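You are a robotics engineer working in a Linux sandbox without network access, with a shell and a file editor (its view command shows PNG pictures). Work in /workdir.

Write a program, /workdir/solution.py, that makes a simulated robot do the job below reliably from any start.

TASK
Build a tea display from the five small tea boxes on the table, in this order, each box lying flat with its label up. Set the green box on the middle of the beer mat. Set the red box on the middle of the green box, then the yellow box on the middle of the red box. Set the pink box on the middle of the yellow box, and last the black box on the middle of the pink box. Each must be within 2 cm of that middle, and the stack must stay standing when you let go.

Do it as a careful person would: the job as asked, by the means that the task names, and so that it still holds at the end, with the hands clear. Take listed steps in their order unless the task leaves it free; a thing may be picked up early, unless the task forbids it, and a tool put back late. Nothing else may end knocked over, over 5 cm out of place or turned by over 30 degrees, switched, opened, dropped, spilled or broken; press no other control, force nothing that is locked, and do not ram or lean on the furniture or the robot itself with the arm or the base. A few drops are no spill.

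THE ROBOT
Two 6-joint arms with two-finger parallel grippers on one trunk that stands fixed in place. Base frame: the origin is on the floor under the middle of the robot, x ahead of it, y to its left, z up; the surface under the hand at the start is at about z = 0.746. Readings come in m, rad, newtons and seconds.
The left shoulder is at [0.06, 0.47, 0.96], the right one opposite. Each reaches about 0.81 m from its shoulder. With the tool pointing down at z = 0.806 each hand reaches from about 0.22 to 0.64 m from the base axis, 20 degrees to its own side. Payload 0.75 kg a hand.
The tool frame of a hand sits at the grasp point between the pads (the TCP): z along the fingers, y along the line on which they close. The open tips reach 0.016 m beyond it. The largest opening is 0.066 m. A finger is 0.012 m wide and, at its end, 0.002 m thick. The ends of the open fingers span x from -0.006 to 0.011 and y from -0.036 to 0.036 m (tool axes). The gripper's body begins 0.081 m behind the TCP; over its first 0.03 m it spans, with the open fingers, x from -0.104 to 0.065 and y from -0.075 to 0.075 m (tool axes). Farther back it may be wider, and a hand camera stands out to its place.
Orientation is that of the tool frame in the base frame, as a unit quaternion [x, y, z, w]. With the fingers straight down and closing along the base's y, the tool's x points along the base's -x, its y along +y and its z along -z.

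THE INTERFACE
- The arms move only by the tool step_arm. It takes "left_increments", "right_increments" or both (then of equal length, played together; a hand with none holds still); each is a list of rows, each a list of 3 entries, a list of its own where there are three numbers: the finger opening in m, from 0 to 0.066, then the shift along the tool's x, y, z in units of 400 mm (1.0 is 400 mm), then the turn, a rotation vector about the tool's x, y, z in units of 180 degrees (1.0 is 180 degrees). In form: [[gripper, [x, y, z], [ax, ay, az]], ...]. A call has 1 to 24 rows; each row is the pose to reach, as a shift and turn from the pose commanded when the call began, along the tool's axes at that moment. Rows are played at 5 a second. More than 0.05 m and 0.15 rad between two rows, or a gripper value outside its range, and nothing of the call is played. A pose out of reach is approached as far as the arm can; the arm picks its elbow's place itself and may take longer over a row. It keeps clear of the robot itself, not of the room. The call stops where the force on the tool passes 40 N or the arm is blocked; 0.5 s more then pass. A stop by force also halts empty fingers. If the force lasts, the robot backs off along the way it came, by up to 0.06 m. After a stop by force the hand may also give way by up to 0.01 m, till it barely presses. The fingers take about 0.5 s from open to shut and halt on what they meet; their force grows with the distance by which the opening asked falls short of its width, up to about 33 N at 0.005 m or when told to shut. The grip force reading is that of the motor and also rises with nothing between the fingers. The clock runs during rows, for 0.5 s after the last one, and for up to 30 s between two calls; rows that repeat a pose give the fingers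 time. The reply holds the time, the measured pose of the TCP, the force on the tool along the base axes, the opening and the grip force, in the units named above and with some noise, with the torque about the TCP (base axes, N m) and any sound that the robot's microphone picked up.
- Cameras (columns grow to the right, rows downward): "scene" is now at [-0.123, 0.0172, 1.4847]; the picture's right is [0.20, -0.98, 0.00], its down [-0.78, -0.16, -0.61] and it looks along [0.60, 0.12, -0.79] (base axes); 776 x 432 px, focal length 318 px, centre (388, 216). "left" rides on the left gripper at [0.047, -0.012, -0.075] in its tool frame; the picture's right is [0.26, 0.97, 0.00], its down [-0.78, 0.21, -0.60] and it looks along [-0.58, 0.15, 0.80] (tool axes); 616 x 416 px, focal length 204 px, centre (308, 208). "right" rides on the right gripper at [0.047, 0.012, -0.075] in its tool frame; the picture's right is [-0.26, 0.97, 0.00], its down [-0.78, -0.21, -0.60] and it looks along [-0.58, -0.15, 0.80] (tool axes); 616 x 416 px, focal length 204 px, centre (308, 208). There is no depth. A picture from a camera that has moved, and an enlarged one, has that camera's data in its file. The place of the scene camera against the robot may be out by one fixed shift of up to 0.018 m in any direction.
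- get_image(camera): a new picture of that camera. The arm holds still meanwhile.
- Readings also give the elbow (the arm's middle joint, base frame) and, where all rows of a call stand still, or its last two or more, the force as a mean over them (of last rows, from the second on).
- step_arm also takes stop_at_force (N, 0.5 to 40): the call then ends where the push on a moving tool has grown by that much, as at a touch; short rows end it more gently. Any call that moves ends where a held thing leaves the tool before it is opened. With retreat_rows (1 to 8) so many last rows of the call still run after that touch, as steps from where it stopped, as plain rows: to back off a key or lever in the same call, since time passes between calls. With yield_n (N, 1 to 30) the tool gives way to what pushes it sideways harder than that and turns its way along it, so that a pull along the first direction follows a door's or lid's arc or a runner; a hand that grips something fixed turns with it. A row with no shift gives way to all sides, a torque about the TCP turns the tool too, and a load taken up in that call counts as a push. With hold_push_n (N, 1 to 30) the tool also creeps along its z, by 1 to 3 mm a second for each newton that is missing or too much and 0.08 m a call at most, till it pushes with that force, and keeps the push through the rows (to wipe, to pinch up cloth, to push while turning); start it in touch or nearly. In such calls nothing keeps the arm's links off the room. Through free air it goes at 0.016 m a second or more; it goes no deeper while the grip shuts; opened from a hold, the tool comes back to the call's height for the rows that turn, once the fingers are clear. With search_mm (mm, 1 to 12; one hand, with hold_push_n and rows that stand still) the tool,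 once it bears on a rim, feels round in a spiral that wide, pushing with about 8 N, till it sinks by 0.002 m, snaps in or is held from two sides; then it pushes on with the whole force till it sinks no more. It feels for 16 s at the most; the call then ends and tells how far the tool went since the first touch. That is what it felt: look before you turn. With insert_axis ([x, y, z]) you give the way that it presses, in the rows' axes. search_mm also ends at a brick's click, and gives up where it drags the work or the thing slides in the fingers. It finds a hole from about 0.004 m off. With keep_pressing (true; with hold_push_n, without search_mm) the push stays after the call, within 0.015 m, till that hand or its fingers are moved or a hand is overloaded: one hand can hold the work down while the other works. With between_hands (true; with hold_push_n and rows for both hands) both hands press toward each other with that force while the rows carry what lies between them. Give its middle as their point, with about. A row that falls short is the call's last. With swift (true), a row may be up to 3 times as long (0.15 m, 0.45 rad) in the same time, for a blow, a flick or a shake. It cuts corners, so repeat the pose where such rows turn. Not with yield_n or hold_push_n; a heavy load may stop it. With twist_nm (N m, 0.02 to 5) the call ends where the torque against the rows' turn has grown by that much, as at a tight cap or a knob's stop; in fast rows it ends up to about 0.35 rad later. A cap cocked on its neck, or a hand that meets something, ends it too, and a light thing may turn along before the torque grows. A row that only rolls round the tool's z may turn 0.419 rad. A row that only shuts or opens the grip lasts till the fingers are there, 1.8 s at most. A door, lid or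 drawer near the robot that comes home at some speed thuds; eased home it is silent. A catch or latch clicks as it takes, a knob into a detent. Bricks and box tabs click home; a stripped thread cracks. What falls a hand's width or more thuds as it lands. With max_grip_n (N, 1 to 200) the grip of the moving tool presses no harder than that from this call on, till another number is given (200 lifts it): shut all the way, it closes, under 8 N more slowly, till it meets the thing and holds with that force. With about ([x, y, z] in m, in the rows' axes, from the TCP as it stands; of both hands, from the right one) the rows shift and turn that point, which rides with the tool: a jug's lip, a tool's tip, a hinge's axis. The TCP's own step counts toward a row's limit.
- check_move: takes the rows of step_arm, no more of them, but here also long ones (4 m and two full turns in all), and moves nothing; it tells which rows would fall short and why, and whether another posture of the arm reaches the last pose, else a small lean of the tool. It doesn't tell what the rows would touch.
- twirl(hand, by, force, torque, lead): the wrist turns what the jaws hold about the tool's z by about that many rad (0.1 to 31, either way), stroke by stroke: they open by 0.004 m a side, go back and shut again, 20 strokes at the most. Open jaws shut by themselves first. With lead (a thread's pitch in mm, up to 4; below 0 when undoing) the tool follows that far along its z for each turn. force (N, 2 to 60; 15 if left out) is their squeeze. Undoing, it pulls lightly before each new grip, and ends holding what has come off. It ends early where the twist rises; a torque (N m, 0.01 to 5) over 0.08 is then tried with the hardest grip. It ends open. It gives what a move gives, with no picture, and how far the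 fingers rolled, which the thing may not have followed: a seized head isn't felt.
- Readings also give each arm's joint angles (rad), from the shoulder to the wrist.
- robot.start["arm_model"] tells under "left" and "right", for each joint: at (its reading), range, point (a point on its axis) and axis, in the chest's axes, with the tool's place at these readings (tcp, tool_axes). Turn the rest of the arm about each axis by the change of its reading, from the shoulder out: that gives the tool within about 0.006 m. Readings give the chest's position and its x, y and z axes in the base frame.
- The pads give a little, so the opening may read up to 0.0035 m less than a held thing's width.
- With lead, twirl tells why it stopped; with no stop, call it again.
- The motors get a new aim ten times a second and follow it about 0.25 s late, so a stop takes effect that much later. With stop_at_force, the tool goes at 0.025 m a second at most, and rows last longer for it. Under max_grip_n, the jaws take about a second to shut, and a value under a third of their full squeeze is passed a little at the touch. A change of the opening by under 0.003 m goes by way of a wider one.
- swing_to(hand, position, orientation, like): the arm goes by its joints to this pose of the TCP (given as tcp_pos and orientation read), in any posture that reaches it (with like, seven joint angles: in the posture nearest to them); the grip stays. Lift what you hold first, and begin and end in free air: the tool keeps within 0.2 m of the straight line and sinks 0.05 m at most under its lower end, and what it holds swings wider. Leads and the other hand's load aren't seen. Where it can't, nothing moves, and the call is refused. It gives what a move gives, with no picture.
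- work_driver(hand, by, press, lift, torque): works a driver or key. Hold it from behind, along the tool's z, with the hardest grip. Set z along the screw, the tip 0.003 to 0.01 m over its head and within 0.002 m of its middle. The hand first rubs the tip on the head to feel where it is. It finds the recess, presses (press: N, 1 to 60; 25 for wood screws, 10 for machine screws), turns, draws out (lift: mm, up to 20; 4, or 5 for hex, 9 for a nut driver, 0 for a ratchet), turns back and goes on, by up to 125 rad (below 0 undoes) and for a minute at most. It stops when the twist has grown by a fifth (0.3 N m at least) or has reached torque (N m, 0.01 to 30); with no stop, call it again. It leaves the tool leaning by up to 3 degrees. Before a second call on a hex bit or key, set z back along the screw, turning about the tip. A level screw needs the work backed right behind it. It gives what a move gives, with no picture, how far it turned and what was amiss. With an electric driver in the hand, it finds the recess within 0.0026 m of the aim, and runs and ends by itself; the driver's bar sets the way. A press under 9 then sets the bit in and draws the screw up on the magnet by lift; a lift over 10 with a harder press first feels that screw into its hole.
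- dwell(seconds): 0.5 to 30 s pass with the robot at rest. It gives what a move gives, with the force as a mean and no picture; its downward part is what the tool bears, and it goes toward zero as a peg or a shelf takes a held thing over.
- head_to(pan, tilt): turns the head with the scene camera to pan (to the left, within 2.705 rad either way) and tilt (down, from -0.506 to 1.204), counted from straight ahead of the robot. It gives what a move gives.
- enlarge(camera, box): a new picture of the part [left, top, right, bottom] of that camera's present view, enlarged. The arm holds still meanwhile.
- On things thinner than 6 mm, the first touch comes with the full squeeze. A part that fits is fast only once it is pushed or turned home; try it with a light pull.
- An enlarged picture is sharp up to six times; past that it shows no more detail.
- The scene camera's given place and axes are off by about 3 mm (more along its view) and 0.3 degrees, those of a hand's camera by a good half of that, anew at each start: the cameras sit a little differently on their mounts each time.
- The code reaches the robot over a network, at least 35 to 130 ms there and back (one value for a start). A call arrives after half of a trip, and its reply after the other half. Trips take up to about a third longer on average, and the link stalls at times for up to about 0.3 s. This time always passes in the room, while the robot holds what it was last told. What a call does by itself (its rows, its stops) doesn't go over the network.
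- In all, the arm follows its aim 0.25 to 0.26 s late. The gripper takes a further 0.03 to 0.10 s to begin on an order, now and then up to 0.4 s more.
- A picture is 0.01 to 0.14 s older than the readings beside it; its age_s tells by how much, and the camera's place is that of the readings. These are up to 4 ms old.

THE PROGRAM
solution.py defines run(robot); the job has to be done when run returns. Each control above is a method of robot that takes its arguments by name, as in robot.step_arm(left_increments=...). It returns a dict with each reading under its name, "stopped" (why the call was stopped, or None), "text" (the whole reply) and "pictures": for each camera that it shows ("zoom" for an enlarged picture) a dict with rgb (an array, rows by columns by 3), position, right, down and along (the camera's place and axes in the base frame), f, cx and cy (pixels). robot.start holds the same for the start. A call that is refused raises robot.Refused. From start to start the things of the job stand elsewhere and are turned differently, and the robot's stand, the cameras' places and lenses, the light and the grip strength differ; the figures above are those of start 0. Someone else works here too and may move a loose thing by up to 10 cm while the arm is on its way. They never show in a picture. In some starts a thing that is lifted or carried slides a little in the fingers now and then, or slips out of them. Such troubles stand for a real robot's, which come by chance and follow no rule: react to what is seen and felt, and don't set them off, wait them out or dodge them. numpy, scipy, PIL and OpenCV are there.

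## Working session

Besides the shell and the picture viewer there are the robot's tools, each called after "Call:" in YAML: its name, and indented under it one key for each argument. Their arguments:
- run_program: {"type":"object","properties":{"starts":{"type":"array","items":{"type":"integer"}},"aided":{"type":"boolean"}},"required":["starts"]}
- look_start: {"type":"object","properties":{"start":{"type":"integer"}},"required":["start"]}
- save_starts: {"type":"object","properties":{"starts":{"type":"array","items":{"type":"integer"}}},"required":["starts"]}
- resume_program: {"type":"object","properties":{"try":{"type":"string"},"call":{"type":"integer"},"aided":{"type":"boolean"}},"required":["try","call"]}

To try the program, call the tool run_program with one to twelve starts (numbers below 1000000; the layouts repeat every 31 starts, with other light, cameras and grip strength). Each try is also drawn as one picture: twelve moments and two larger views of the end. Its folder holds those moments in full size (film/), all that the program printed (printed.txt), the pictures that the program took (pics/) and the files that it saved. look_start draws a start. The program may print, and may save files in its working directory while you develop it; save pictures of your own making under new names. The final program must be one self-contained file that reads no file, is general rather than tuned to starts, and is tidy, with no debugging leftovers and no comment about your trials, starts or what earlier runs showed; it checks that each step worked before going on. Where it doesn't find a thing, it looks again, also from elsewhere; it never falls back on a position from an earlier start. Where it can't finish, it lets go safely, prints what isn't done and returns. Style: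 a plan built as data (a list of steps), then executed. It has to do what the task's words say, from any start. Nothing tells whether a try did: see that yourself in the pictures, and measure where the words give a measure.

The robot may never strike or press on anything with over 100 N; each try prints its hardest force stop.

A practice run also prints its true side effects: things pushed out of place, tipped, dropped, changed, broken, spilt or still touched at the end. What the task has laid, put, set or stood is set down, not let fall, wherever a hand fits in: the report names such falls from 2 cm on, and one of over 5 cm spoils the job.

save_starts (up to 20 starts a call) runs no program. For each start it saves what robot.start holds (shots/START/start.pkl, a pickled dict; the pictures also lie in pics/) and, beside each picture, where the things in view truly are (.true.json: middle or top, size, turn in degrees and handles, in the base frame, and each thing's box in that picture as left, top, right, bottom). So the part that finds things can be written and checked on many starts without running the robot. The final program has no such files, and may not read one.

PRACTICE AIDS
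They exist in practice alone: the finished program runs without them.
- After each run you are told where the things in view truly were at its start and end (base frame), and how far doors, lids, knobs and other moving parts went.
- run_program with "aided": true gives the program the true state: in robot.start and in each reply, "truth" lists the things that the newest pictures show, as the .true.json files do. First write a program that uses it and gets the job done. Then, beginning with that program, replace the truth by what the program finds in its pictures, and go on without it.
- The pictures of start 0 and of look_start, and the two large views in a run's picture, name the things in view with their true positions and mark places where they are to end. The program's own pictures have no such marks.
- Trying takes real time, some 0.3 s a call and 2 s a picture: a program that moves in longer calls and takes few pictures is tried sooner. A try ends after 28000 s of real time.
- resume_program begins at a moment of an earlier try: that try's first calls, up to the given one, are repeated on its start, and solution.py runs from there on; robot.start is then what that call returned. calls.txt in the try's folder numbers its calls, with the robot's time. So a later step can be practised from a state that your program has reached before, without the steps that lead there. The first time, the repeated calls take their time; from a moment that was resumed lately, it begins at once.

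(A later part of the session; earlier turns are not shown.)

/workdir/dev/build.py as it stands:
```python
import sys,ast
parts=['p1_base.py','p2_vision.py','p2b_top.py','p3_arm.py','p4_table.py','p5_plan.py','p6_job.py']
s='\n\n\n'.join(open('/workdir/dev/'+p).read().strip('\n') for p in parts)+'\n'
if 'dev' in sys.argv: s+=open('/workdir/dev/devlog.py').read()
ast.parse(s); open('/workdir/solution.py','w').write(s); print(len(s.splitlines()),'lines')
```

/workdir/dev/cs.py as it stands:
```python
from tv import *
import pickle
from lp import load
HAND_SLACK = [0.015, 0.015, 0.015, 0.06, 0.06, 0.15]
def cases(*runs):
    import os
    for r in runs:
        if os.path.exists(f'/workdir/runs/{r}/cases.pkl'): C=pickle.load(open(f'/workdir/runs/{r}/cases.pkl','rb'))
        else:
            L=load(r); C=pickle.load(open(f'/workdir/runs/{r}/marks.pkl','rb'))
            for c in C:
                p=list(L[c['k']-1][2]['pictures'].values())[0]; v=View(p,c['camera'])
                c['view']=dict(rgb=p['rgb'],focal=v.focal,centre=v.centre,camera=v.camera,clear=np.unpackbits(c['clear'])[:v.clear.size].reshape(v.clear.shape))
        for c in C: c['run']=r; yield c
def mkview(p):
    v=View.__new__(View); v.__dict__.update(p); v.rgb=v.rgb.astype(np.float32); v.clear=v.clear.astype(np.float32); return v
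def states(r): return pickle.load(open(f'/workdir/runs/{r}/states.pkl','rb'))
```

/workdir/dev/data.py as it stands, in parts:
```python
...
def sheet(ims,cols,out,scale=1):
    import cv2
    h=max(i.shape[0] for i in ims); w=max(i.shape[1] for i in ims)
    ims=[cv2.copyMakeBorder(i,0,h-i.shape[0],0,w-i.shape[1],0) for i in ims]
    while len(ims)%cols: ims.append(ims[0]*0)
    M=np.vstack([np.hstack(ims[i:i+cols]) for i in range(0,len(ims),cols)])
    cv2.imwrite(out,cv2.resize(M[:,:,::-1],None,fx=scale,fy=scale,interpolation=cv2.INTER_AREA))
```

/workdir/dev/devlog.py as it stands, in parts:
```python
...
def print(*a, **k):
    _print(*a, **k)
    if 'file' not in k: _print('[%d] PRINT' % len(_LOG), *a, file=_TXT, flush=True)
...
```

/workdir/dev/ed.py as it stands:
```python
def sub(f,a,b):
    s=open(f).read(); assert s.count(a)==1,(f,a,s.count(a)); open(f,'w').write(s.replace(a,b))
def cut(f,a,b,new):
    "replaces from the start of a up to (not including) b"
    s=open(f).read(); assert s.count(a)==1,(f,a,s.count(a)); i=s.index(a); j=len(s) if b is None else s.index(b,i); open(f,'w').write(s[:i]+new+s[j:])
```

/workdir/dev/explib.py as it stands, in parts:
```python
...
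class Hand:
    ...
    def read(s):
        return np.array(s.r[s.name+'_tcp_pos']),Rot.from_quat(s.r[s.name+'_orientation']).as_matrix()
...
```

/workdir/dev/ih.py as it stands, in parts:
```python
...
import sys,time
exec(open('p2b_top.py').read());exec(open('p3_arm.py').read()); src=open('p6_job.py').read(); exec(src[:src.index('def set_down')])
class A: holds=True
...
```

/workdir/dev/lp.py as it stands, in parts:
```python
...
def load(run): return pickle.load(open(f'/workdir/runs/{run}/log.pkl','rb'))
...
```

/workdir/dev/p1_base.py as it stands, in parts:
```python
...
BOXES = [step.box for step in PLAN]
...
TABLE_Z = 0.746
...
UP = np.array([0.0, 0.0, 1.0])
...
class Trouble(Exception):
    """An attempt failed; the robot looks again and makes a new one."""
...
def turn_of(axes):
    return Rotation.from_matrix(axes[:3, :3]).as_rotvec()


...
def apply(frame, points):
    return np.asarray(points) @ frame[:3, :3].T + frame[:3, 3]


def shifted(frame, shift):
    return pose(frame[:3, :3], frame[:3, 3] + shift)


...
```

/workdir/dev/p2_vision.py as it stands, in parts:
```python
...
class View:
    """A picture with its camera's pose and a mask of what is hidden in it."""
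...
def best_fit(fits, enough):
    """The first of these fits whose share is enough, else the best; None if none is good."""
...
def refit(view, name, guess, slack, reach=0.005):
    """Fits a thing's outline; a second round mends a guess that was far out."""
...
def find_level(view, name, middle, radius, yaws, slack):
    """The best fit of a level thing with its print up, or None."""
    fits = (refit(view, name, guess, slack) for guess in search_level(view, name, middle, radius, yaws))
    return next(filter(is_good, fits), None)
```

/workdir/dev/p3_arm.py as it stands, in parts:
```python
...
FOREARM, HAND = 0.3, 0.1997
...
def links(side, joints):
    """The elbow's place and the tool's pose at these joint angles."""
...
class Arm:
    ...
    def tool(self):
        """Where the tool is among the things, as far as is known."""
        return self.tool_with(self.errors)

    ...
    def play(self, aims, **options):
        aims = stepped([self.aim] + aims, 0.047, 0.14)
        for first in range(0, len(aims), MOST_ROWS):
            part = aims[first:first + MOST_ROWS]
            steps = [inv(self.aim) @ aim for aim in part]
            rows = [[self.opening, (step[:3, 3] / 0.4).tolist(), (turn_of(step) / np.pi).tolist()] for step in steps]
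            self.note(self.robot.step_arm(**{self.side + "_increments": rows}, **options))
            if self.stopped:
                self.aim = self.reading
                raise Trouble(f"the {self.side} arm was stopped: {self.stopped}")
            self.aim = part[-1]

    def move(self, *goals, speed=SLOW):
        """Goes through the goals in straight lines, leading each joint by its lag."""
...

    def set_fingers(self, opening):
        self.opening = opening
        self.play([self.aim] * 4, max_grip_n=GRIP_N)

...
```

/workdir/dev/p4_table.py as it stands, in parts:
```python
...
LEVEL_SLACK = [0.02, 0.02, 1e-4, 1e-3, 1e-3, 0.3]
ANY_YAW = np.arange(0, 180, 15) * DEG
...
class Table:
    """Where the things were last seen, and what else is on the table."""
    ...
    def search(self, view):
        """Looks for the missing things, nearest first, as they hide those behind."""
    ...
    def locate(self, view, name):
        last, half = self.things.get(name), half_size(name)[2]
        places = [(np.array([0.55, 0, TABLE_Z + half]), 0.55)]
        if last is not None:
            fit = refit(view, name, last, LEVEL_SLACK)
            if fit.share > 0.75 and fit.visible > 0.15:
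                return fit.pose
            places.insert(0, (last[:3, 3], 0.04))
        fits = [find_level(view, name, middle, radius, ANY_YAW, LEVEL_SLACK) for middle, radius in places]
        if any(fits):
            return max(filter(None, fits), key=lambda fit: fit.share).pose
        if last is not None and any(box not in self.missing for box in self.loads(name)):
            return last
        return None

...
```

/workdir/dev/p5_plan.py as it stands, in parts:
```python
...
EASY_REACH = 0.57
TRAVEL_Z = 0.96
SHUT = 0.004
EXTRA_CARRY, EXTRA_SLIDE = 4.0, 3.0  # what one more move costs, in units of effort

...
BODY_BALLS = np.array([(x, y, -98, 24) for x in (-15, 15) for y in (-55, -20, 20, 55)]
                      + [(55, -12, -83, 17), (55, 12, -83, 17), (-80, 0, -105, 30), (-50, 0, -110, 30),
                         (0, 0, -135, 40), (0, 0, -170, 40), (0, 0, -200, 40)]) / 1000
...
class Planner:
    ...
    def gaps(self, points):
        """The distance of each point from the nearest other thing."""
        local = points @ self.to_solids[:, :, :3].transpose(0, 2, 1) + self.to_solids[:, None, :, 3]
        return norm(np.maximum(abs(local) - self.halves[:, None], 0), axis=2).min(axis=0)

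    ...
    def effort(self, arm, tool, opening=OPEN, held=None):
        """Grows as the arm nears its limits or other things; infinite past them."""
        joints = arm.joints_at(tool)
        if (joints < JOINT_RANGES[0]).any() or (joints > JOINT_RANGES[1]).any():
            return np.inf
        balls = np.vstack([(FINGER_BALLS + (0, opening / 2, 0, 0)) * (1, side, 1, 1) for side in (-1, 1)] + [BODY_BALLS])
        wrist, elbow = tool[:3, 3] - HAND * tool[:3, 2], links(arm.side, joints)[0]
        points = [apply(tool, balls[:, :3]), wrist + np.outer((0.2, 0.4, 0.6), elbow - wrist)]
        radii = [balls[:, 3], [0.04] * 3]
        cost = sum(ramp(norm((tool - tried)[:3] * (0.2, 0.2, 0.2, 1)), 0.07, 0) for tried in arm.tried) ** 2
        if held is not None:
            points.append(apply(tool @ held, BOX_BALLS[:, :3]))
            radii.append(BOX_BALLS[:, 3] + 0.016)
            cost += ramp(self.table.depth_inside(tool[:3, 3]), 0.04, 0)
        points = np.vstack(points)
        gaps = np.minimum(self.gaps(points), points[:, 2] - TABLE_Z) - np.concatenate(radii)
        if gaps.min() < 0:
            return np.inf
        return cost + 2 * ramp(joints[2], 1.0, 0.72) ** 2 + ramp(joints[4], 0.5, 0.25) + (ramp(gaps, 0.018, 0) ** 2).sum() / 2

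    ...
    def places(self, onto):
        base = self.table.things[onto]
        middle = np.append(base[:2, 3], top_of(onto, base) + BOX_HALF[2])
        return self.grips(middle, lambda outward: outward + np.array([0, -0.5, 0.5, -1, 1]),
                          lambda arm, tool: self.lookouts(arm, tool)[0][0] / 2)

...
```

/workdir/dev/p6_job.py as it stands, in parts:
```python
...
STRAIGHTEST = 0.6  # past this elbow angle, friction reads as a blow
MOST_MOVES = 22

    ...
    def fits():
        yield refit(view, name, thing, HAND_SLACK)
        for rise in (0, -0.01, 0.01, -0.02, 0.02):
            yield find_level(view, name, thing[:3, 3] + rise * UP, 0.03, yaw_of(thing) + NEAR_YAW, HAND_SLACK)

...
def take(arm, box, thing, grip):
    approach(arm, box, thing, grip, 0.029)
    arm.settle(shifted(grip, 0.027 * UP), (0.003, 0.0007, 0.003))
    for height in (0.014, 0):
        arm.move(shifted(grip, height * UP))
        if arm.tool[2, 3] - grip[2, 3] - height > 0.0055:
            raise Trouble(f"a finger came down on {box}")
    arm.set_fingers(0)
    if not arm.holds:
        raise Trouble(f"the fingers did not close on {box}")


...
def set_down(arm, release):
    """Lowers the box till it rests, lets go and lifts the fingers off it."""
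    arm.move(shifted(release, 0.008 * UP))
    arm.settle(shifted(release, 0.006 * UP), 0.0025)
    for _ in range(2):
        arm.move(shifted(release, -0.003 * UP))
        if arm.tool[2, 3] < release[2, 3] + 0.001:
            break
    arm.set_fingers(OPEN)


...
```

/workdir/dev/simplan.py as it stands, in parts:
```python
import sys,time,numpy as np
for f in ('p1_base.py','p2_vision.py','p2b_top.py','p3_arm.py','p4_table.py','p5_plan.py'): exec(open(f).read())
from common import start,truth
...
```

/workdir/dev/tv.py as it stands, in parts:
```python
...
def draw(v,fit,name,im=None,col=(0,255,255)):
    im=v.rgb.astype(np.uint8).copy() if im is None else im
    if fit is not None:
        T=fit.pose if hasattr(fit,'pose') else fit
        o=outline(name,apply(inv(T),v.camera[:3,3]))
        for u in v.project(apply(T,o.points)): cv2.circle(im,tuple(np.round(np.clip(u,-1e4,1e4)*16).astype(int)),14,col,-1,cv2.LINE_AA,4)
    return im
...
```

```bash
cd /workdir/dev && python3 - <<'E'
import pickle,re
for y,dh,lean,way,t in pickle.load(open('../runs/011_start8/probe.pkl','rb')):
    m=re.search(r'\(row (\d+): ([^;]*);',t)
    print(y,dh,lean, 'ok' if not m else '%.2f %s'%(way[int(m.group(1))-1][0,3],m.group(2)[:60]), '' if m or 'every' in t else t[:80])
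E
```

```text
-0.55 -1.57 0 0.24 the arm would meet the robot's body 
-0.55 -1.57 0.35 0.23 the arm would meet the robot's body 
-0.55 -1.57 0.7 0.23 the arm would meet the robot's body 
-0.55 -0.8 0 0.24 the arm would meet the robot's body 
-0.55 -0.8 0.35 0.25 the arm would meet the robot's body 
-0.55 -0.8 0.7 0.27 the arm would meet the robot's body 
-0.55 0 0 0.22 the arm would meet the robot's body 
-0.55 0 0.35 0.26 joint 6 at its end (1 is at the shoulder) 
-0.55 0 0.7 0.36 joint 6 at its end (1 is at the shoulder) 
-0.55 0.8 0 0.22 the arm would meet the robot's body 
-0.55 0.8 0.35 0.26 the arm would meet the robot's body 
-0.55 0.8 0.7 0.27 joint 6 at its end (1 is at the shoulder) 
-0.55 1.57 0 0.24 the arm would meet the robot's body 
-0.55 1.57 0.35 0.25 the arm would meet the robot's body 
-0.55 1.57 0.7 0.27 the arm would meet the robot's body 
-0.45 -1.57 0 0.24 the arm would meet the robot's body 
-0.45 -1.57 0.35 0.25 the arm would meet the robot's body 
-0.45 -1.57 0.7 0.25 the arm would meet the robot's body 
-0.45 -0.8 0 0.23 the arm would meet the robot's body 
-0.45 -0.8 0.35 0.25 the arm would meet the robot's body 
-0.45 -0.8 0.7 0.28 joint 6 at its end (1 is at the shoulder) 
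-0.45 0 0 0.23 the arm would meet the robot's body 
-0.45 0 0.35 0.36 the arm can't take that pose from this posture 
-0.45 0 0.7 0.36 the arm can't take that pose from this posture 
-0.45 0.8 0 0.23 the arm would meet the robot's body 
-0.45 0.8 0.35 0.25 the arm would meet the robot's body 
-0.45 0.8 0.7 0.28 joint 6 at its end (1 is at the shoulder) 
-0.45 1.57 0 0.24 the arm would meet the robot's body 
-0.45 1.57 0.35 0.24 the arm would meet the robot's body 
-0.45 1.57 0.7 0.24 the arm would meet the robot's body 
-0.35 -1.57 0 0.23 the arm would meet the robot's body 
-0.35 -1.57 0.35 0.25 the arm would meet the robot's body 
-0.35 -1.57 0.7 0.27 the arm would meet the robot's body 
-0.35 -0.8 0 0.21 the arm would meet the robot's body 
-0.35 -0.8 0.35 0.25 the arm would meet the robot's body 
-0.35 -0.8 0.7 0.27 the arm would meet the robot's body 
-0.35 0 0 0.23 the arm would meet the robot's body 
-0.35 0 0.35 0.25 joint 4, 6 at its end (1 is at the shoulder) 
-0.35 0 0.7 0.34 joint 6 at its end (1 is at the shoulder) 
-0.35 0.8 0 0.23 the arm would meet the robot's body 
-0.35 0.8 0.35 0.25 the arm would meet the robot's body 
-0.35 0.8 0.7 0.26 the arm would meet the robot's body 
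-0.35 1.57 0 0.23 the arm would meet the robot's body 
-0.35 1.57 0.35 0.22 the arm would meet the robot's body 
-0.35 1.57 0.7 0.22 the arm would meet the robot's body 
-0.25 -1.57 0 0.23 the arm would meet the robot's body 
-0.25 -1.57 0.35 0.25 the arm would meet the robot's body 
-0.25 -1.57 0.7 0.28 the arm would meet the robot's body 
-0.25 -0.8 0 0.20 the arm would meet the robot's body 
-0.25 -0.8 0.35 0.26 the arm would meet the robot's body 
-0.25 -0.8 0.7 0.27 the arm would meet the robot's body 
-0.25 0 0 0.23 the arm would meet the robot's body 
-0.25 0 0.35 0.25 the arm would meet the robot's body 
-0.25 0 0.7 0.29 joint 6 at its end (1 is at the shoulder) 
-0.25 0.8 0 0.23 the arm would meet the robot's body 
-0.25 0.8 0.35 0.24 the arm would meet the robot's body 
-0.25 0.8 0.7 0.24 the arm would meet the robot's body 
-0.25 1.57 0 0.23 the arm would meet the robot's body 
-0.25 1.57 0.35 0.22 the arm would meet the robot's body 
-0.25 1.57 0.7 0.20 the arm would meet the robot's body 
-0.15 -1.57 0 0.22 the arm would meet the robot's body 
-0.15 -1.57 0.35 0.24 the arm would meet the robot's body 
-0.15 -1.57 0.7 0.27 the arm would meet the robot's body 
-0.15 -0.8 0 0.21 the arm would meet the robot's body 
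-0.15 -0.8 0.35 0.26 the arm would meet the robot's body 
-0.15 -0.8 0.7 0.27 the arm would meet the robot's body 
-0.15 0 0 0.24 the arm would meet the robot's body 
-0.15 0 0.35 0.25 the arm would meet the robot's body 
-0.15 0 0.7 0.27 the arm would meet the robot's body 
-0.15 0.8 0 0.23 the arm would meet the robot's body 
-0.15 0.8 0.35 0.23 the arm would meet the robot's body 
-0.15 0.8 0.7 0.23 the arm would meet the robot's body 
-0.15 1.57 0 0.22 the arm would meet the robot's body 
-0.15 1.57 0.35 0.21 the arm would meet the robot's body 
-0.15 1.57 0.7 0.20 the arm would meet the robot's body 
-0.05 -1.57 0 0.36 the arm would meet the other arm 
-0.05 -1.57 0.35 0.36 the arm would meet the other arm 
-0.05 -1.57 0.7 0.36 the arm would meet the other arm 
-0.05 -0.8 0 0.36 the arm would meet the other arm 
-0.05 -0.8 0.35 0.36 the arm would meet the other arm 
-0.05 -0.8 0.7 0.27 the arm would meet the robot's body 
-0.05 0 0 0.36 the arm would meet the other arm 
-0.05 0 0.35 0.36 the arm would meet the other arm 
-0.05 0 0.7 0.27 the arm would meet the robot's body 
-0.05 0.8 0 0.36 the arm would meet the other arm 
-0.05 0.8 0.35 0.36 the arm would meet the other arm 
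-0.05 0.8 0.7 0.23 the arm would meet the robot's body 
-0.05 1.57 0 0.36 the arm would meet the other arm 
-0.05 1.57 0.35 0.36 the arm would meet the other arm 
-0.05 1.57 0.7 0.19 the arm would meet the robot's body 
0.05 -1.57 0 0.36 the arm would meet the other arm 
0.05 -1.57 0.35 0.36 the arm would meet the other arm 
0.05 -1.57 0.7 0.36 the arm would meet the other arm 
0.05 -0.8 0 0.36 the arm would meet the other arm 
0.05 -0.8 0.35 0.36 the arm would meet the other arm 
0.05 -0.8 0.7 0.36 the arm would meet the other arm 
0.05 0 0 0.36 the arm would meet the other arm 
0.05 0 0.35 0.36 the arm would meet the other arm 
0.05 0 0.7 0.36 the arm would meet the other arm 
0.05 0.8 0 0.36 the arm would meet the other arm 
0.05 0.8 0.35 0.36 the arm would meet the other arm 
0.05 0.8 0.7 0.36 the arm would meet the other arm 
0.05 1.57 0 0.36 the arm would meet the other arm 
0.05 1.57 0.35 0.36 the arm would meet the other arm 
0.05 1.57 0.7 0.36 the arm would meet the other arm 
```

View /workdir/runs/008_start8/film.png

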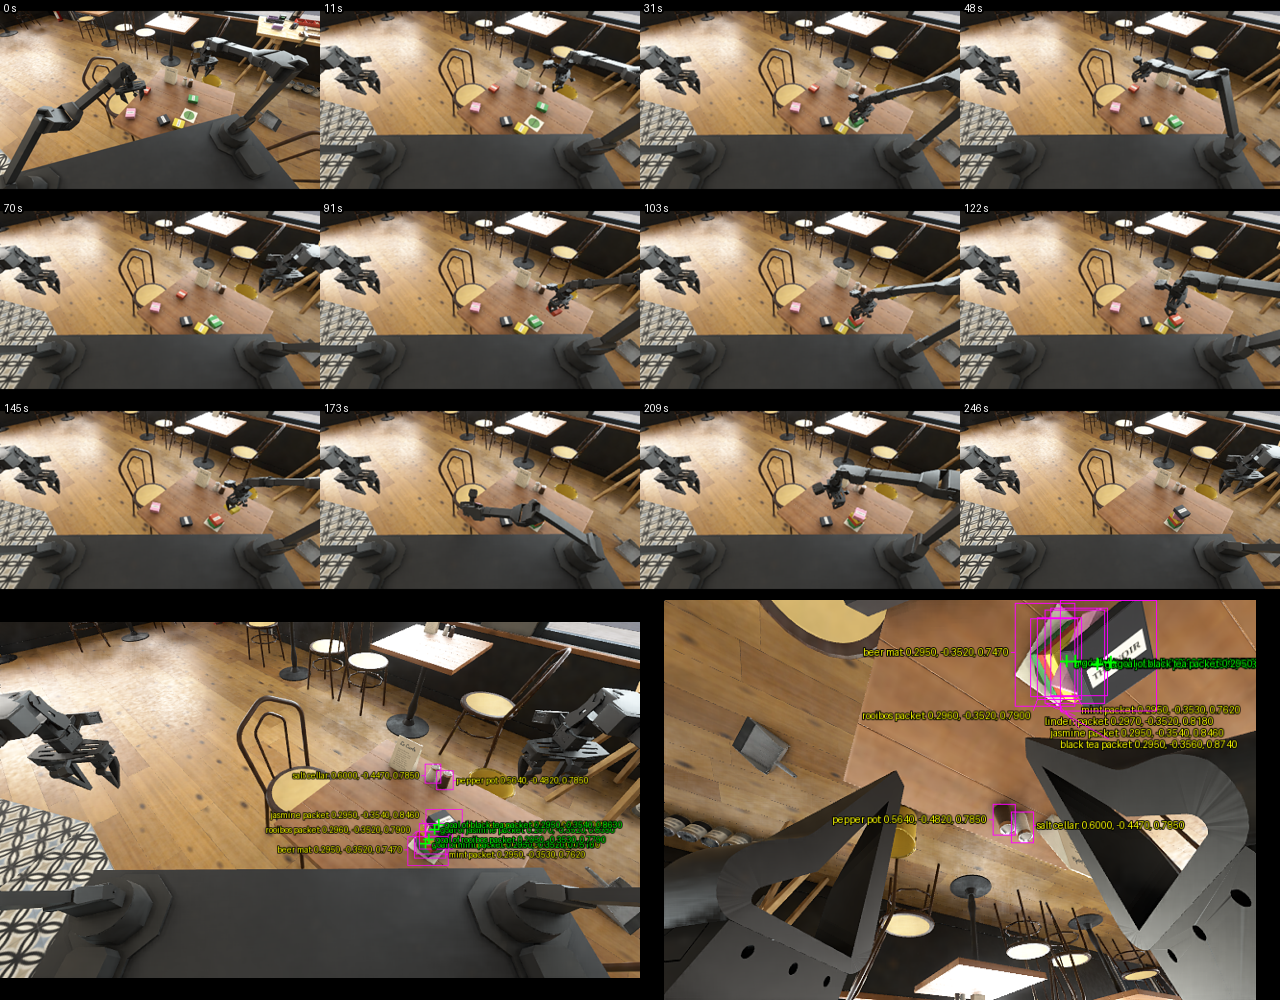

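```bash
cd /workdir/dev && python3 - <<'E'
from ed import *
sub('p3_arm.py','''            rows = [[self.opening, (step[:3, 3] / 0.4).tolist(), (turn_of(step) / np.pi).tolist()] for step in steps]
''','''            rows = [[self.opening, (step[:3, 3] / 0.4).round(6).tolist(), (turn_of(step) / np.pi).round(6).tolist()]
                    for step in steps]
''')
sub('p5_plan.py','''TRAVEL_Z = 0.96
''','''TRAVEL_Z = 0.96
PLATE_FRONT, PLATE_TOP = 0.167, 0.85  # the plate that carries the arms juts over the table
''')
sub('p5_plan.py','''        wrist, elbow = tool[:3, 3] - HAND * tool[:3, 2], links(arm.side, joints)[0]
''','''        wrist, (elbow, as_read) = tool[:3, 3] - HAND * tool[:3, 2], links(arm.side, joints)
        to_plate = (apply(as_read, BODY_BALLS[:, :3])[:, ::2] - (PLATE_FRONT, PLATE_TOP)).max(axis=1) - BODY_BALLS[:, 3]
''')
sub('p5_plan.py','''        gaps = np.minimum(self.gaps(points), points[:, 2] - TABLE_Z) - np.concatenate(radii)
''','''        gaps = np.append(np.minimum(self.gaps(points), points[:, 2] - TABLE_Z) - np.concatenate(radii), to_plate)
''')
sub('p6_job.py','''    for height in (0.014, 0):
        arm.move(shifted(grip, height * UP))
        if arm.tool[2, 3] - grip[2, 3] - height > 0.0055:
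            raise Trouble(f"a finger came down on {box}")
''','''    for height in (0.014, 0):
        if not arm.sink(shifted(grip, height * UP), 0.0045):
            raise Trouble(f"a finger came down on {box}")
''')
sub('p6_job.py','''    for _ in range(2):
        arm.move(shifted(release, -0.003 * UP))
        if arm.tool[2, 3] < release[2, 3] + 0.001:
            break
''','''    arm.sink(shifted(release, -0.003 * UP), 0.004)
''')
sub('p3_arm.py','''    def set_fingers(self''','''    def sink(self, goal, within):
        """Goes down to a goal in two goes at most; tells whether it came within that height."""
        for _ in range(2):
            self.move(goal)
            if self.tool[2, 3] < goal[2, 3] + within:
                return True
        return False

    def set_fingers(self''')
cut('p4_table.py','''        places = [(np.array([0.55''','''        if last is not None and any''','''        places, fits = [(np.array([0.55, 0, TABLE_Z + half]), 0.55)], []
        if last is not None:
            fits.append(refit(view, name, last, LEVEL_SLACK))
            if fits[0].share > 0.75 and fits[0].visible > 0.15:
                return fits[0].pose
            places.insert(0, (last[:3, 3], 0.04))
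        fits += [find_level(view, name, middle, radius, ANY_YAW, LEVEL_SLACK) for middle, radius in places]
        if any(map(is_good, fits)):
            return best_fit(fits, 1).pose
''')
sub('p6_job.py','MOST_MOVES = 22','MOST_MOVES = 26')
E
cat > t4.py <<'E'
from cs import *
for f in ('p2b_top.py','p3_arm.py','p4_table.py'): exec(open(f).read())
L=load('008_start4'); S=states('008_start4')
k0,things,_,_=S[-2]
ims=[]
things=dict(things); things['pink']=S[-1][1]['pink']
for k in range(94,len(L)):
    n,kw,r=L[k]
    if n=='enlarge':
        tb=Table(None); tb.things=dict(things); tb.missing=BOXES+['mat']
        v=View(r['pictures']['zoom']); tb.search(v); print(k,tb.missing)
        im=None
        for nm,t in tb.things.items():
            if nm not in tb.missing: im=draw(v,t,nm,im)
        ims.append(im if im is not None else v.rgb.astype(np.uint8))
sheet(ims,2,'a.png')
E
python3 t4.py; python3 simplan.py 2>&1 | cut -c1-220
```

```text
97 []
98 []
101 []
104 []
0 0.2/0.2 g:Sr3(1.02) g:Sr3(1.12) STUCK green[ 0.61 -0.26][ 0.62 -0.12]
1 0.6/0.9 g:Sr13(1.06) g:Cl45(0.93,1.76) r:Cl15(1.05,1.73) y:Cl45(0.92,2.05) p:Cl0(2.05,1.40) b:Cl0(1.60,1.37)
2 0.9/1.8 g:Sr5(1.16) g:Cr38(0.99,1.06) r:Tl38(0.93,1.26) r:Cr38(0.98,1.06) y:Tr0(1.53,1.17) y:Cr38(1.75,1.06) p:Cr38(1.40,1.04) b:Cr38(1.77,1.01)
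3 0.2/0.4 g:Cr30(1.50,1.14) r:Sl5(0.95) r:Cl38(1.01,1.10) y:Cr30(1.83,1.13) p:Cl38(1.93,1.08) b:Cr30(1.25,1.08)
4 0.1/0.3 g:Cl38(0.98,2.03) r:Cl0(1.40,1.79) y:Cl23(1.11,2.08) p:Cl0(2.25,1.75) b:Cl0(2.20,1.72)
5 1.7/2.0 g:Sr17(0.92) g:Cl38(0.91,0.90) r:Sl5(1.08) r:Cl38(0.93,0.91) y:Tr0(1.71,1.10) y:Cl38(0.91,0.91) p:Cl38(1.88,0.89) b:Cl45(1.14,1.06)
6 0.2/0.3 g:Sr17(1.08) g:Cl38(0.90,0.99) r:Cl38(1.18,0.99) y:Cl30(1.26,0.75) p:Cl38(2.05,0.97) b:Cl38(1.59,0.94)
7 1.4/3.6 g:Sr13(1.67) g:Cr38(1.34,0.75) r:Cl45(0.96,1.08) y:Tr7(1.15,1.07) y:Cr45(1.60,0.97) p:Tl0(1.75,1.37) p:Cl38(1.84,1.08) b:Cl38(1.65,1.05)
8 0.3/0.5 g:Cr0(2.08,2.44) r:Sr9(1.07) r:Cr7(0.98,2.48) y:Cr0(2.36,2.41) p:Cr38(0.76,2.57) b:Cr0(1.96,2.34)
9 0.1/0.2 g:Cl38(1.02,1.64) r:Cl23(0.92,1.71) y:Cl15(1.17,1.58) p:Cl0(1.98,1.28) b:Cl0(2.22,1.24)
10 0.2/0.5 g:Cl45(0.78,1.29) r:Sl9(1.07) r:Cl30(0.96,1.04) y:Cl30(1.70,1.03) p:Cl30(1.92,1.13) b:Sl5(2.14) b:Cl30(2.31,1.10)
11 1.7/3.0 g:Tr45(0.97,0.92) g:Cl30(1.53,0.98) r:Cl30(1.01,0.98) y:Sr13(1.24) y:Cl30(0.85,0.97) p:Cl30(2.14,0.94) b:Cl30(1.74,0.90)
12 1.4/1.7 g:Sr7(1.03) g:Cl38(0.87,1.02) r:Cl38(1.84,1.03) y:Cl38(1.20,1.02) p:Tl0(2.10,1.80) p:Cl38(2.19,1.16) b:Cl30(1.74,0.92)
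13 0.2/0.5 g:Cr45(1.10,0.98) r:Sl5(0.92) r:Cr38(0.83,0.79) y:Cr38(2.21,0.78) p:Cl0(1.60,1.22) b:Cl15(1.07,1.48)
14 0.0/0.2 g:Cl38(0.97,0.99) r:Sl3(1.11) r:Cl45(0.88,1.46) y:Cl23(1.44,1.07) p:Cl15(2.23,0.90) b:Cl23(1.61,1.09)
15 0.1/0.3 g:Cr30(0.91,0.92) r:Cl0(1.01,1.51) y:Cr38(1.66,1.11) p:Cl0(2.33,1.47) b:Cl0(1.91,1.44)
16 0.1/0.3 g:Sr5(1.00) g:Cr30(0.94,0.89) r:Cl38(1.36,1.00) y:Cr38(2.04,1.09) p:Cl38(1.26,0.98) b:Cl38(1.33,0.95)
17 0.2/0.6 g:Cl15(1.47,1.06) r:Cr30(1.64,0.87) y:Cl45(0.74,1.52) p:Sr19(0.89) p:Cr38(0.86,1.06) b:Sl15(0.80) b:Cl30(0.93,1.35)
18 1.7/2.8 g:Sr9(0.80) g:Tr38(0.89,1.15) g:Cl30(1.56,0.90) r:Cl30(1.68,0.90) y:Sr15(1.48) y:Cl38(0.96,1.09) p:Cl38(2.43,1.08) b:Cl38(1.99,1.05)
19 0.8/1.2 g:Cr30(1.16,0.98) r:Sl3(1.19) r:Cl45(1.74,0.80) y:Sr5(1.70) y:Cr23(2.05,0.87) p:Cl45(2.15,0.80) b:Cr30(1.54,1.04)
20 0.1/0.3 g:Sr11(0.96) g:Cr30(0.99,0.99) r:Cl45(1.78,0.87) y:Cr30(1.89,0.98) p:Cl45(2.10,1.07) b:Cr38(1.18,1.13)
21 0.5/0.7 g:Sr19(1.30) g:Cl45(1.05,1.28) r:Cl30(1.43,1.03) y:Cl30(0.82,1.02) p:Cl30(1.68,0.99) b:Cl23(1.98,0.85)
22 0.3/0.4 g:Cl45(0.81,0.87) r:Cl38(1.37,0.90) y:Sr7(1.46) y:Cl45(0.95,0.89) p:Cl45(2.31,1.08) b:Cl45(1.86,1.06)
23 0.1/0.2 g:Cr38(1.12,0.97) r:Sl7(1.19) r:Cr38(0.93,0.97) y:Cr38(1.93,0.97) p:Cr38(1.82,0.95) b:Cr38(1.98,0.92)
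24 0.1/0.3 g:Sr9(0.93) g:Cl30(0.94,1.23) r:Cl30(0.92,1.23) y:Cl23(1.16,1.03) p:Cl38(2.20,1.24) b:Cl30(1.54,1.06)
25 0.2/0.3 g:Sr15(1.02) g:Cl38(0.98,1.08) r:Cl38(2.23,1.09) y:Cl38(0.94,1.09) p:Cl38(1.63,1.21) b:Cl38(1.74,1.19)
26 0.1/0.4 g:Sr13(0.87) g:Cr23(0.94,1.08) r:Cl23(1.56,0.89) y:Cl38(0.94,1.13) p:Cl30(1.80,1.07) b:Cr23(1.31,1.00)
27 0.4/0.7 g:Sr7(1.07) g:Cl15(0.96,1.55) r:Cl7(1.49,1.39) y:Cl38(0.81,1.82) p:Cl0(2.44,1.17) b:Cl0(1.62,1.13)
28 0.0/0.2 g:Cr45(0.98,1.33) r:Cl30(0.90,1.06) y:Cr23(1.92,1.01) p:Cl30(2.42,1.03) b:Cl30(2.02,1.00)
29 1.4/1.5 g:Tr30(1.75,1.02) g:Cl30(1.02,1.05) r:Cl30(1.42,1.05) y:Cl38(0.96,1.08) p:Cl38(1.81,1.21) b:Cl38(1.40,1.18)
30 0.1/0.3 g:Cr0(1.45,1.22) r:Sr9(0.98) r:Cr38(0.86,1.56) y:Cr23(2.53,1.67) p:Cr23(0.99,1.65) b:Cr45(1.84,1.87)
```

View /workdir/dev/a.png

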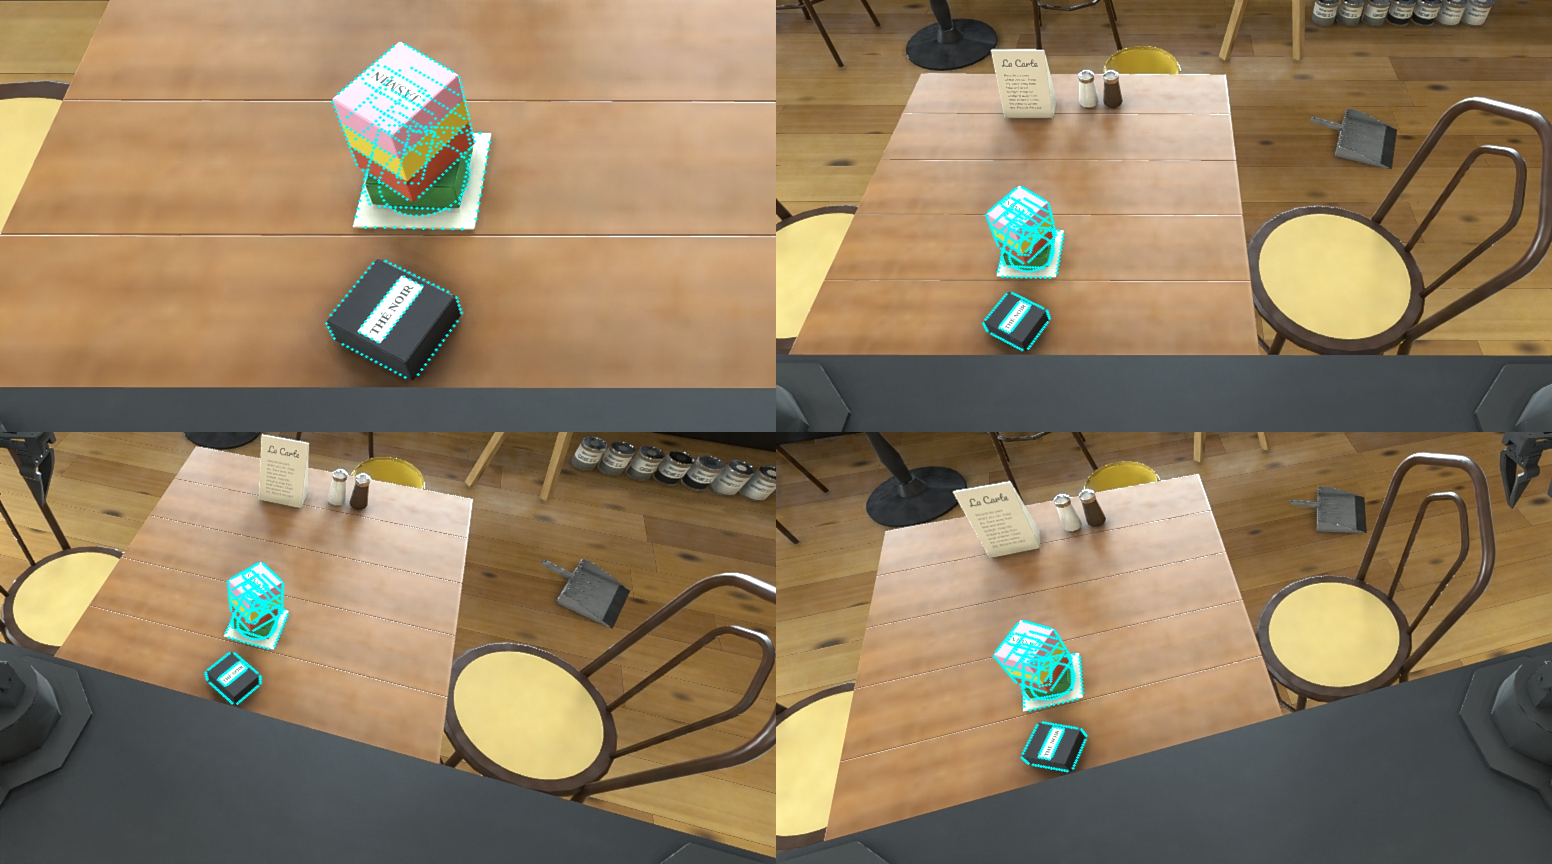

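```bash
cd /workdir/dev && python3 build.py dev
```

```text
1242 lines
```

Call:
run_program:
  starts: [9,10,11,12,13,14,15,16,17,18,19,20]
  aided: true

```text
start 9: the program ran to its end; ended at 179 s after 118 calls; force stops 0; side effects: none; picture: runs/012_start9/film.png
truly, at the start (base frame, m): mint packet middle [0.591, 0.084, 0.76], turned -91.0 degrees; beer mat middle [0.467, 0.163, 0.747], turned 60.0 degrees; rooibos packet middle [0.613, 0.311, 0.76], turned 154.0 degrees; linden packet middle [0.359, -0.04, 0.76], turned 32.0 degrees; jasmine packet middle [0.428, 0.372, 0.76], turned 86.0 degrees; black tea packet middle [0.256, 0.216, 0.76], turned 51.0 degrees
truly, at the end (base frame, m): mint packet middle [0.466, 0.16, 0.762], turned -99.0 degrees; beer mat middle [0.471, 0.159, 0.747], turned 59.0 degrees; rooibos packet middle [0.464, 0.157, 0.79], turned 81.0 degrees; linden packet middle [0.463, 0.156, 0.818], turned 54.0 degrees; jasmine packet middle [0.465, 0.156, 0.846], turned 53.0 degrees; black tea packet middle [0.465, 0.157, 0.874], turned 53.0 degrees
The display stands.

start 10: the program ran to its end; ended at 264 s after 167 calls; force stops 0; side effects: none; picture: runs/012_start10/film.png
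truly, at the start (base frame, m): mint packet middle [0.583, -0.031, 0.76], turned 61.0 degrees; beer mat middle [0.628, 0.166, 0.747], turned 88.0 degrees; rooibos packet middle [0.691, 0.332, 0.76], turned -2.0 degrees; linden packet middle [0.422, 0.112, 0.76], turned 92.0 degrees; jasmine packet middle [0.486, 0.313, 0.76], turned -161.0 degrees; black tea packet middle [0.258, 0.217, 0.76], turned -96.0 degrees
truly, at the end (base frame, m): mint packet middle [0.628, 0.165, 0.762], turned 62.0 degrees; beer mat middle [0.628, 0.166, 0.747], turned 88.0 degrees; rooibos packet middle [0.628, 0.165, 0.79], turned 62.0 degrees; linden packet middle [0.628, 0.166, 0.818], turned 62.0 degrees; jasmine packet middle [0.628, 0.165, 0.846], turned -118.0 degrees; black tea packet middle [0.629, 0.164, 0.874], turned -118.0 degrees
The display stands.

start 11: the program ran to its end; ended at 24 s after 14 calls; force stops 0; side effects: none; picture: runs/012_start11/film.png
truly, at the start (base frame, m): mint packet middle [0.637, -0.085, 0.76], turned 99.0 degrees; beer mat middle [0.602, 0.081, 0.747], turned 67.0 degrees; rooibos packet middle [0.631, 0.385, 0.76], turned -172.0 degrees; linden packet middle [0.521, -0.047, 0.76], turned 126.0 degrees; jasmine packet middle [0.369, 0.22, 0.76], turned -78.0 degrees; black tea packet middle [0.358, 0.02, 0.76], turned 23.0 degrees
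truly, at the end (base frame, m): mint packet middle [0.715, -0.084, 0.76], turned 101.0 degrees; beer mat middle [0.602, 0.081, 0.747], turned 67.0 degrees; rooibos packet middle [0.631, 0.385, 0.76], turned -172.0 degrees; linden packet middle [0.521, -0.047, 0.76], turned 126.0 degrees; jasmine packet middle [0.369, 0.22, 0.76], turned -78.0 degrees; black tea packet middle [0.358, 0.02, 0.76], turned 23.0 degrees
Trying again, as green is not where it was.
Not done: green onto mat
Not done: red onto green
Not done: yellow onto red
Not done: pink onto yellow
Not done: black onto pink

start 12: the program ran to its end; ended at 255 s after 155 calls; force stops 0; side effects: none; picture: runs/012_start12/film.png
truly, at the start (base frame, m): mint packet middle [0.604, -0.06, 0.76], turned 57.0 degrees; beer mat middle [0.629, 0.125, 0.747], turned -24.0 degrees; rooibos packet middle [0.469, 0.221, 0.76], turned 111.0 degrees; linden packet middle [0.405, -0.05, 0.76], turned -6.0 degrees; jasmine packet middle [0.332, 0.249, 0.76], turned 42.0 degrees; black tea packet middle [0.395, 0.051, 0.76], turned 54.0 degrees; table menu middle [0.77, 0.274, 0.816], turned -90.0 degrees
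truly, at the end (base frame, m): mint packet middle [0.629, 0.126, 0.762], turned 31.0 degrees; beer mat middle [0.631, 0.124, 0.747], turned -24.0 degrees; rooibos packet middle [0.63, 0.127, 0.79], turned 32.0 degrees; linden packet middle [0.632, 0.126, 0.818], turned 33.0 degrees; jasmine packet middle [0.633, 0.127, 0.846], turned 32.0 degrees; black tea packet middle [0.634, 0.127, 0.874], turned 60.0 degrees
The display stands.

start 13: the program ran to its end; ended at 278 s after 175 calls; force stops 0; side effects: none; picture: runs/012_start13/film.png
truly, at the start (base frame, m): mint packet middle [0.636, -0.086, 0.76], turned -66.0 degrees; beer mat middle [0.448, 0.125, 0.747], turned 2.0 degrees; rooibos packet middle [0.591, 0.058, 0.76], turned 143.0 degrees; linden packet middle [0.449, -0.289, 0.76], turned 86.0 degrees; jasmine packet middle [0.466, 0.247, 0.76], turned 105.0 degrees; black tea packet middle [0.372, -0.047, 0.76], turned 21.0 degrees; table menu middle [0.79, 0.14, 0.816], turned -90.0 degrees
truly, at the end (base frame, m): mint packet middle [0.444, 0.122, 0.762], turned 110.0 degrees; beer mat middle [0.449, 0.124, 0.747], turned 1.0 degrees; rooibos packet middle [0.445, 0.12, 0.79], turned 147.0 degrees; linden packet middle [0.446, 0.119, 0.818], turned 147.0 degrees; jasmine packet middle [0.447, 0.117, 0.846], turned 50.0 degrees; black tea packet middle [0.444, 0.119, 0.874], turned 50.0 degrees
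Trying again, as green is not where it was.
The display stands.

start 14: the program ran to its end; ended at 46 s after 29 calls; force stops 0; side effects: none; picture: runs/012_start14/film.png
truly, at the start (base frame, m): mint packet middle [0.554, -0.011, 0.76], turned -140.0 degrees; beer mat middle [0.583, 0.142, 0.747], turned -69.0 degrees; rooibos packet middle [0.66, 0.242, 0.76], turned 5.0 degrees; linden packet middle [0.354, -0.022, 0.76], turned 39.0 degrees; jasmine packet middle [0.34, 0.222, 0.76], turned 42.0 degrees; black tea packet middle [0.454, 0.096, 0.76], turned 50.0 degrees
truly, at the end (base frame, m): mint packet middle [0.583, 0.14, 0.763], turned -64.0 degrees; beer mat middle [0.584, 0.142, 0.747], turned -69.0 degrees; rooibos packet middle [0.66, 0.242, 0.76], turned 5.0 degrees; linden packet middle [0.354, -0.022, 0.76], turned 39.0 degrees; jasmine packet middle [0.34, 0.222, 0.76], turned 42.0 degrees; black tea packet middle [0.454, 0.096, 0.76], turned 50.0 degrees
Not done: red onto green
Not done: yellow onto red
Not done: pink onto yellow
Not done: black onto pink

start 15: the program ran to its end; ended at 192 s after 120 calls; force stops 0; side effects: none; picture: runs/012_start15/film.png
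truly, at the start (base frame, m): mint packet middle [0.542, -0.009, 0.76], turned 114.0 degrees; beer mat middle [0.385, 0.12, 0.747], turned 77.0 degrees; rooibos packet middle [0.519, 0.155, 0.76], turned 44.0 degrees; linden packet middle [0.436, -0.113, 0.76], turned -175.0 degrees; jasmine packet middle [0.328, 0.355, 0.76], turned -138.0 degrees; black tea packet middle [0.265, 0.131, 0.76], turned -139.0 degrees; table menu middle [0.683, 0.24, 0.816], turned -90.0 degrees; pepper pot middle [0.703, 0.07, 0.785], turned 90.0 degrees; salt cellar middle [0.703, 0.12, 0.785], turned 90.0 degrees
truly, at the end (base frame, m): mint packet middle [0.385, 0.119, 0.762], turned 150.0 degrees; beer mat middle [0.386, 0.121, 0.747], turned 77.0 degrees; rooibos packet middle [0.385, 0.119, 0.79], turned 43.0 degrees; linden packet middle [0.385, 0.12, 0.818], turned 151.0 degrees; jasmine packet middle [0.384, 0.118, 0.846], turned -137.0 degrees; black tea packet middle [0.383, 0.118, 0.874], turned -137.0 degrees
The display stands.

start 16: the program ran to its end; ended at 11 s after 12 calls; force stops 0; side effects: none; picture: runs/012_start16/film.png
truly, at the start (base frame, m): mint packet middle [0.651, -0.184, 0.76], turned -5.0 degrees; beer mat middle [0.555, -0.008, 0.747], turned 96.0 degrees; rooibos packet middle [0.591, 0.203, 0.76], turned 105.0 degrees; linden packet middle [0.369, -0.128, 0.76], turned -5.0 degrees; jasmine packet middle [0.528, 0.097, 0.76], turned -80.0 degrees; black tea packet middle [0.386, -0.021, 0.76], turned 166.0 degrees
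truly, at the end (base frame, m): mint packet middle [0.651, -0.184, 0.76], turned -5.0 degrees; beer mat middle [0.555, -0.008, 0.747], turned 96.0 degrees; rooibos packet middle [0.591, 0.203, 0.76], turned 105.0 degrees; linden packet middle [0.369, -0.128, 0.76], turned -5.0 degrees; jasmine packet middle [0.528, 0.097, 0.76], turned -80.0 degrees; black tea packet middle [0.386, -0.021, 0.76], turned 166.0 degrees
Not done: green onto mat
Not done: red onto green
Not done: yellow onto red
Not done: pink onto yellow
Not done: black onto pink

start 17: the program ran to its end; ended at 344 s after 200 calls; force stops 0; side effects: none; picture: runs/012_start17/film.png
truly, at the start (base frame, m): mint packet middle [0.527, 0.279, 0.76], turned 0.0 degrees; beer mat middle [0.496, 0.05, 0.747], turned -24.0 degrees; rooibos packet middle [0.454, -0.075, 0.76], turned 150.0 degrees; linden packet middle [0.749, 0.327, 0.76], turned 111.0 degrees; jasmine packet middle [0.657, -0.176, 0.76], turned -143.0 degrees; black tea packet middle [0.635, 0.062, 0.76], turned 166.0 degrees; table menu middle [0.309, -0.09, 0.816], turned 90.0 degrees; salt cellar middle [0.289, 0.03, 0.785], turned -90.0 degrees; pepper pot middle [0.289, 0.08, 0.785], turned -90.0 degrees
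truly, at the end (base frame, m): mint packet middle [0.497, 0.049, 0.762], turned 46.0 degrees; beer mat middle [0.497, 0.049, 0.747], turned -24.0 degrees; rooibos packet middle [0.496, 0.051, 0.79], turned 141.0 degrees; linden packet middle [0.497, 0.05, 0.818], turned 17.0 degrees; jasmine packet middle [0.498, 0.052, 0.846], turned -39.0 degrees; black tea packet middle [0.498, 0.052, 0.874], turned -134.0 degrees
The display stands.

start 18: the program ran to its end; ended at 328 s after 209 calls; force stops 0; side effects: none; picture: runs/012_start18/film.png
truly, at the start (base frame, m): mint packet middle [0.654, -0.115, 0.76], turned 65.0 degrees; beer mat middle [0.596, 0.058, 0.747], turned -89.0 degrees; rooibos packet middle [0.553, 0.222, 0.76], turned 72.0 degrees; linden packet middle [0.471, -0.075, 0.76], turned -50.0 degrees; jasmine packet middle [0.365, 0.268, 0.76], turned 88.0 degrees; black tea packet middle [0.317, 0.157, 0.76], turned -29.0 degrees
truly, at the end (base frame, m): mint packet middle [0.595, 0.058, 0.762], turned -127.0 degrees; beer mat middle [0.597, 0.057, 0.747], turned -89.0 degrees; rooibos packet middle [0.595, 0.056, 0.79], turned 52.0 degrees; linden packet middle [0.594, 0.054, 0.818], turned 52.0 degrees; jasmine packet middle [0.594, 0.054, 0.846], turned 52.0 degrees; black tea packet middle [0.594, 0.053, 0.874], turned 53.0 degrees
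The display stands.

start 19: the program ran to its end; ended at 260 s after 164 calls; force stops 0; side effects: none; picture: runs/012_start19/film.png
truly, at the start (base frame, m): mint packet middle [0.511, -0.202, 0.76], turned -149.0 degrees; beer mat middle [0.564, -0.058, 0.747], turned 119.0 degrees; rooibos packet middle [0.486, 0.172, 0.76], turned -78.0 degrees; linden packet middle [0.394, -0.198, 0.76], turned -66.0 degrees; jasmine packet middle [0.34, 0.117, 0.76], turned 72.0 degrees; black tea packet middle [0.42, -0.017, 0.76], turned 130.0 degrees
truly, at the end (base frame, m): mint packet middle [0.565, -0.057, 0.762], turned 130.0 degrees; beer mat middle [0.564, -0.057, 0.747], turned 119.0 degrees; rooibos packet middle [0.568, -0.056, 0.79], turned -136.0 degrees; linden packet middle [0.568, -0.057, 0.818], turned -51.0 degrees; jasmine packet middle [0.569, -0.059, 0.846], turned 129.0 degrees; black tea packet middle [0.568, -0.059, 0.874], turned 129.0 degrees
Trying again, as pink is not where it was.
The display stands.

start 20: the program ran to its end; ended at 233 s after 145 calls; force stops 0; side effects: none; picture: runs/012_start20/film.png
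truly, at the start (base frame, m): mint packet middle [0.703, -0.263, 0.76], turned 3.0 degrees; beer mat middle [0.555, -0.025, 0.747], turned 163.0 degrees; rooibos packet middle [0.505, 0.131, 0.76], turned -149.0 degrees; linden packet middle [0.392, -0.19, 0.76], turned -115.0 degrees; jasmine packet middle [0.367, 0.196, 0.76], turned -7.0 degrees; black tea packet middle [0.333, -0.002, 0.76], turned 49.0 degrees
truly, at the end (base frame, m): mint packet middle [0.554, -0.027, 0.762], turned -49.0 degrees; beer mat middle [0.556, -0.024, 0.747], turned 163.0 degrees; rooibos packet middle [0.554, -0.027, 0.79], turned -135.0 degrees; linden packet middle [0.553, -0.027, 0.818], turned -49.0 degrees; jasmine packet middle [0.553, -0.029, 0.846], turned 45.0 degrees; black tea packet middle [0.553, -0.028, 0.874], turned -49.0 degrees
The display stands.
```

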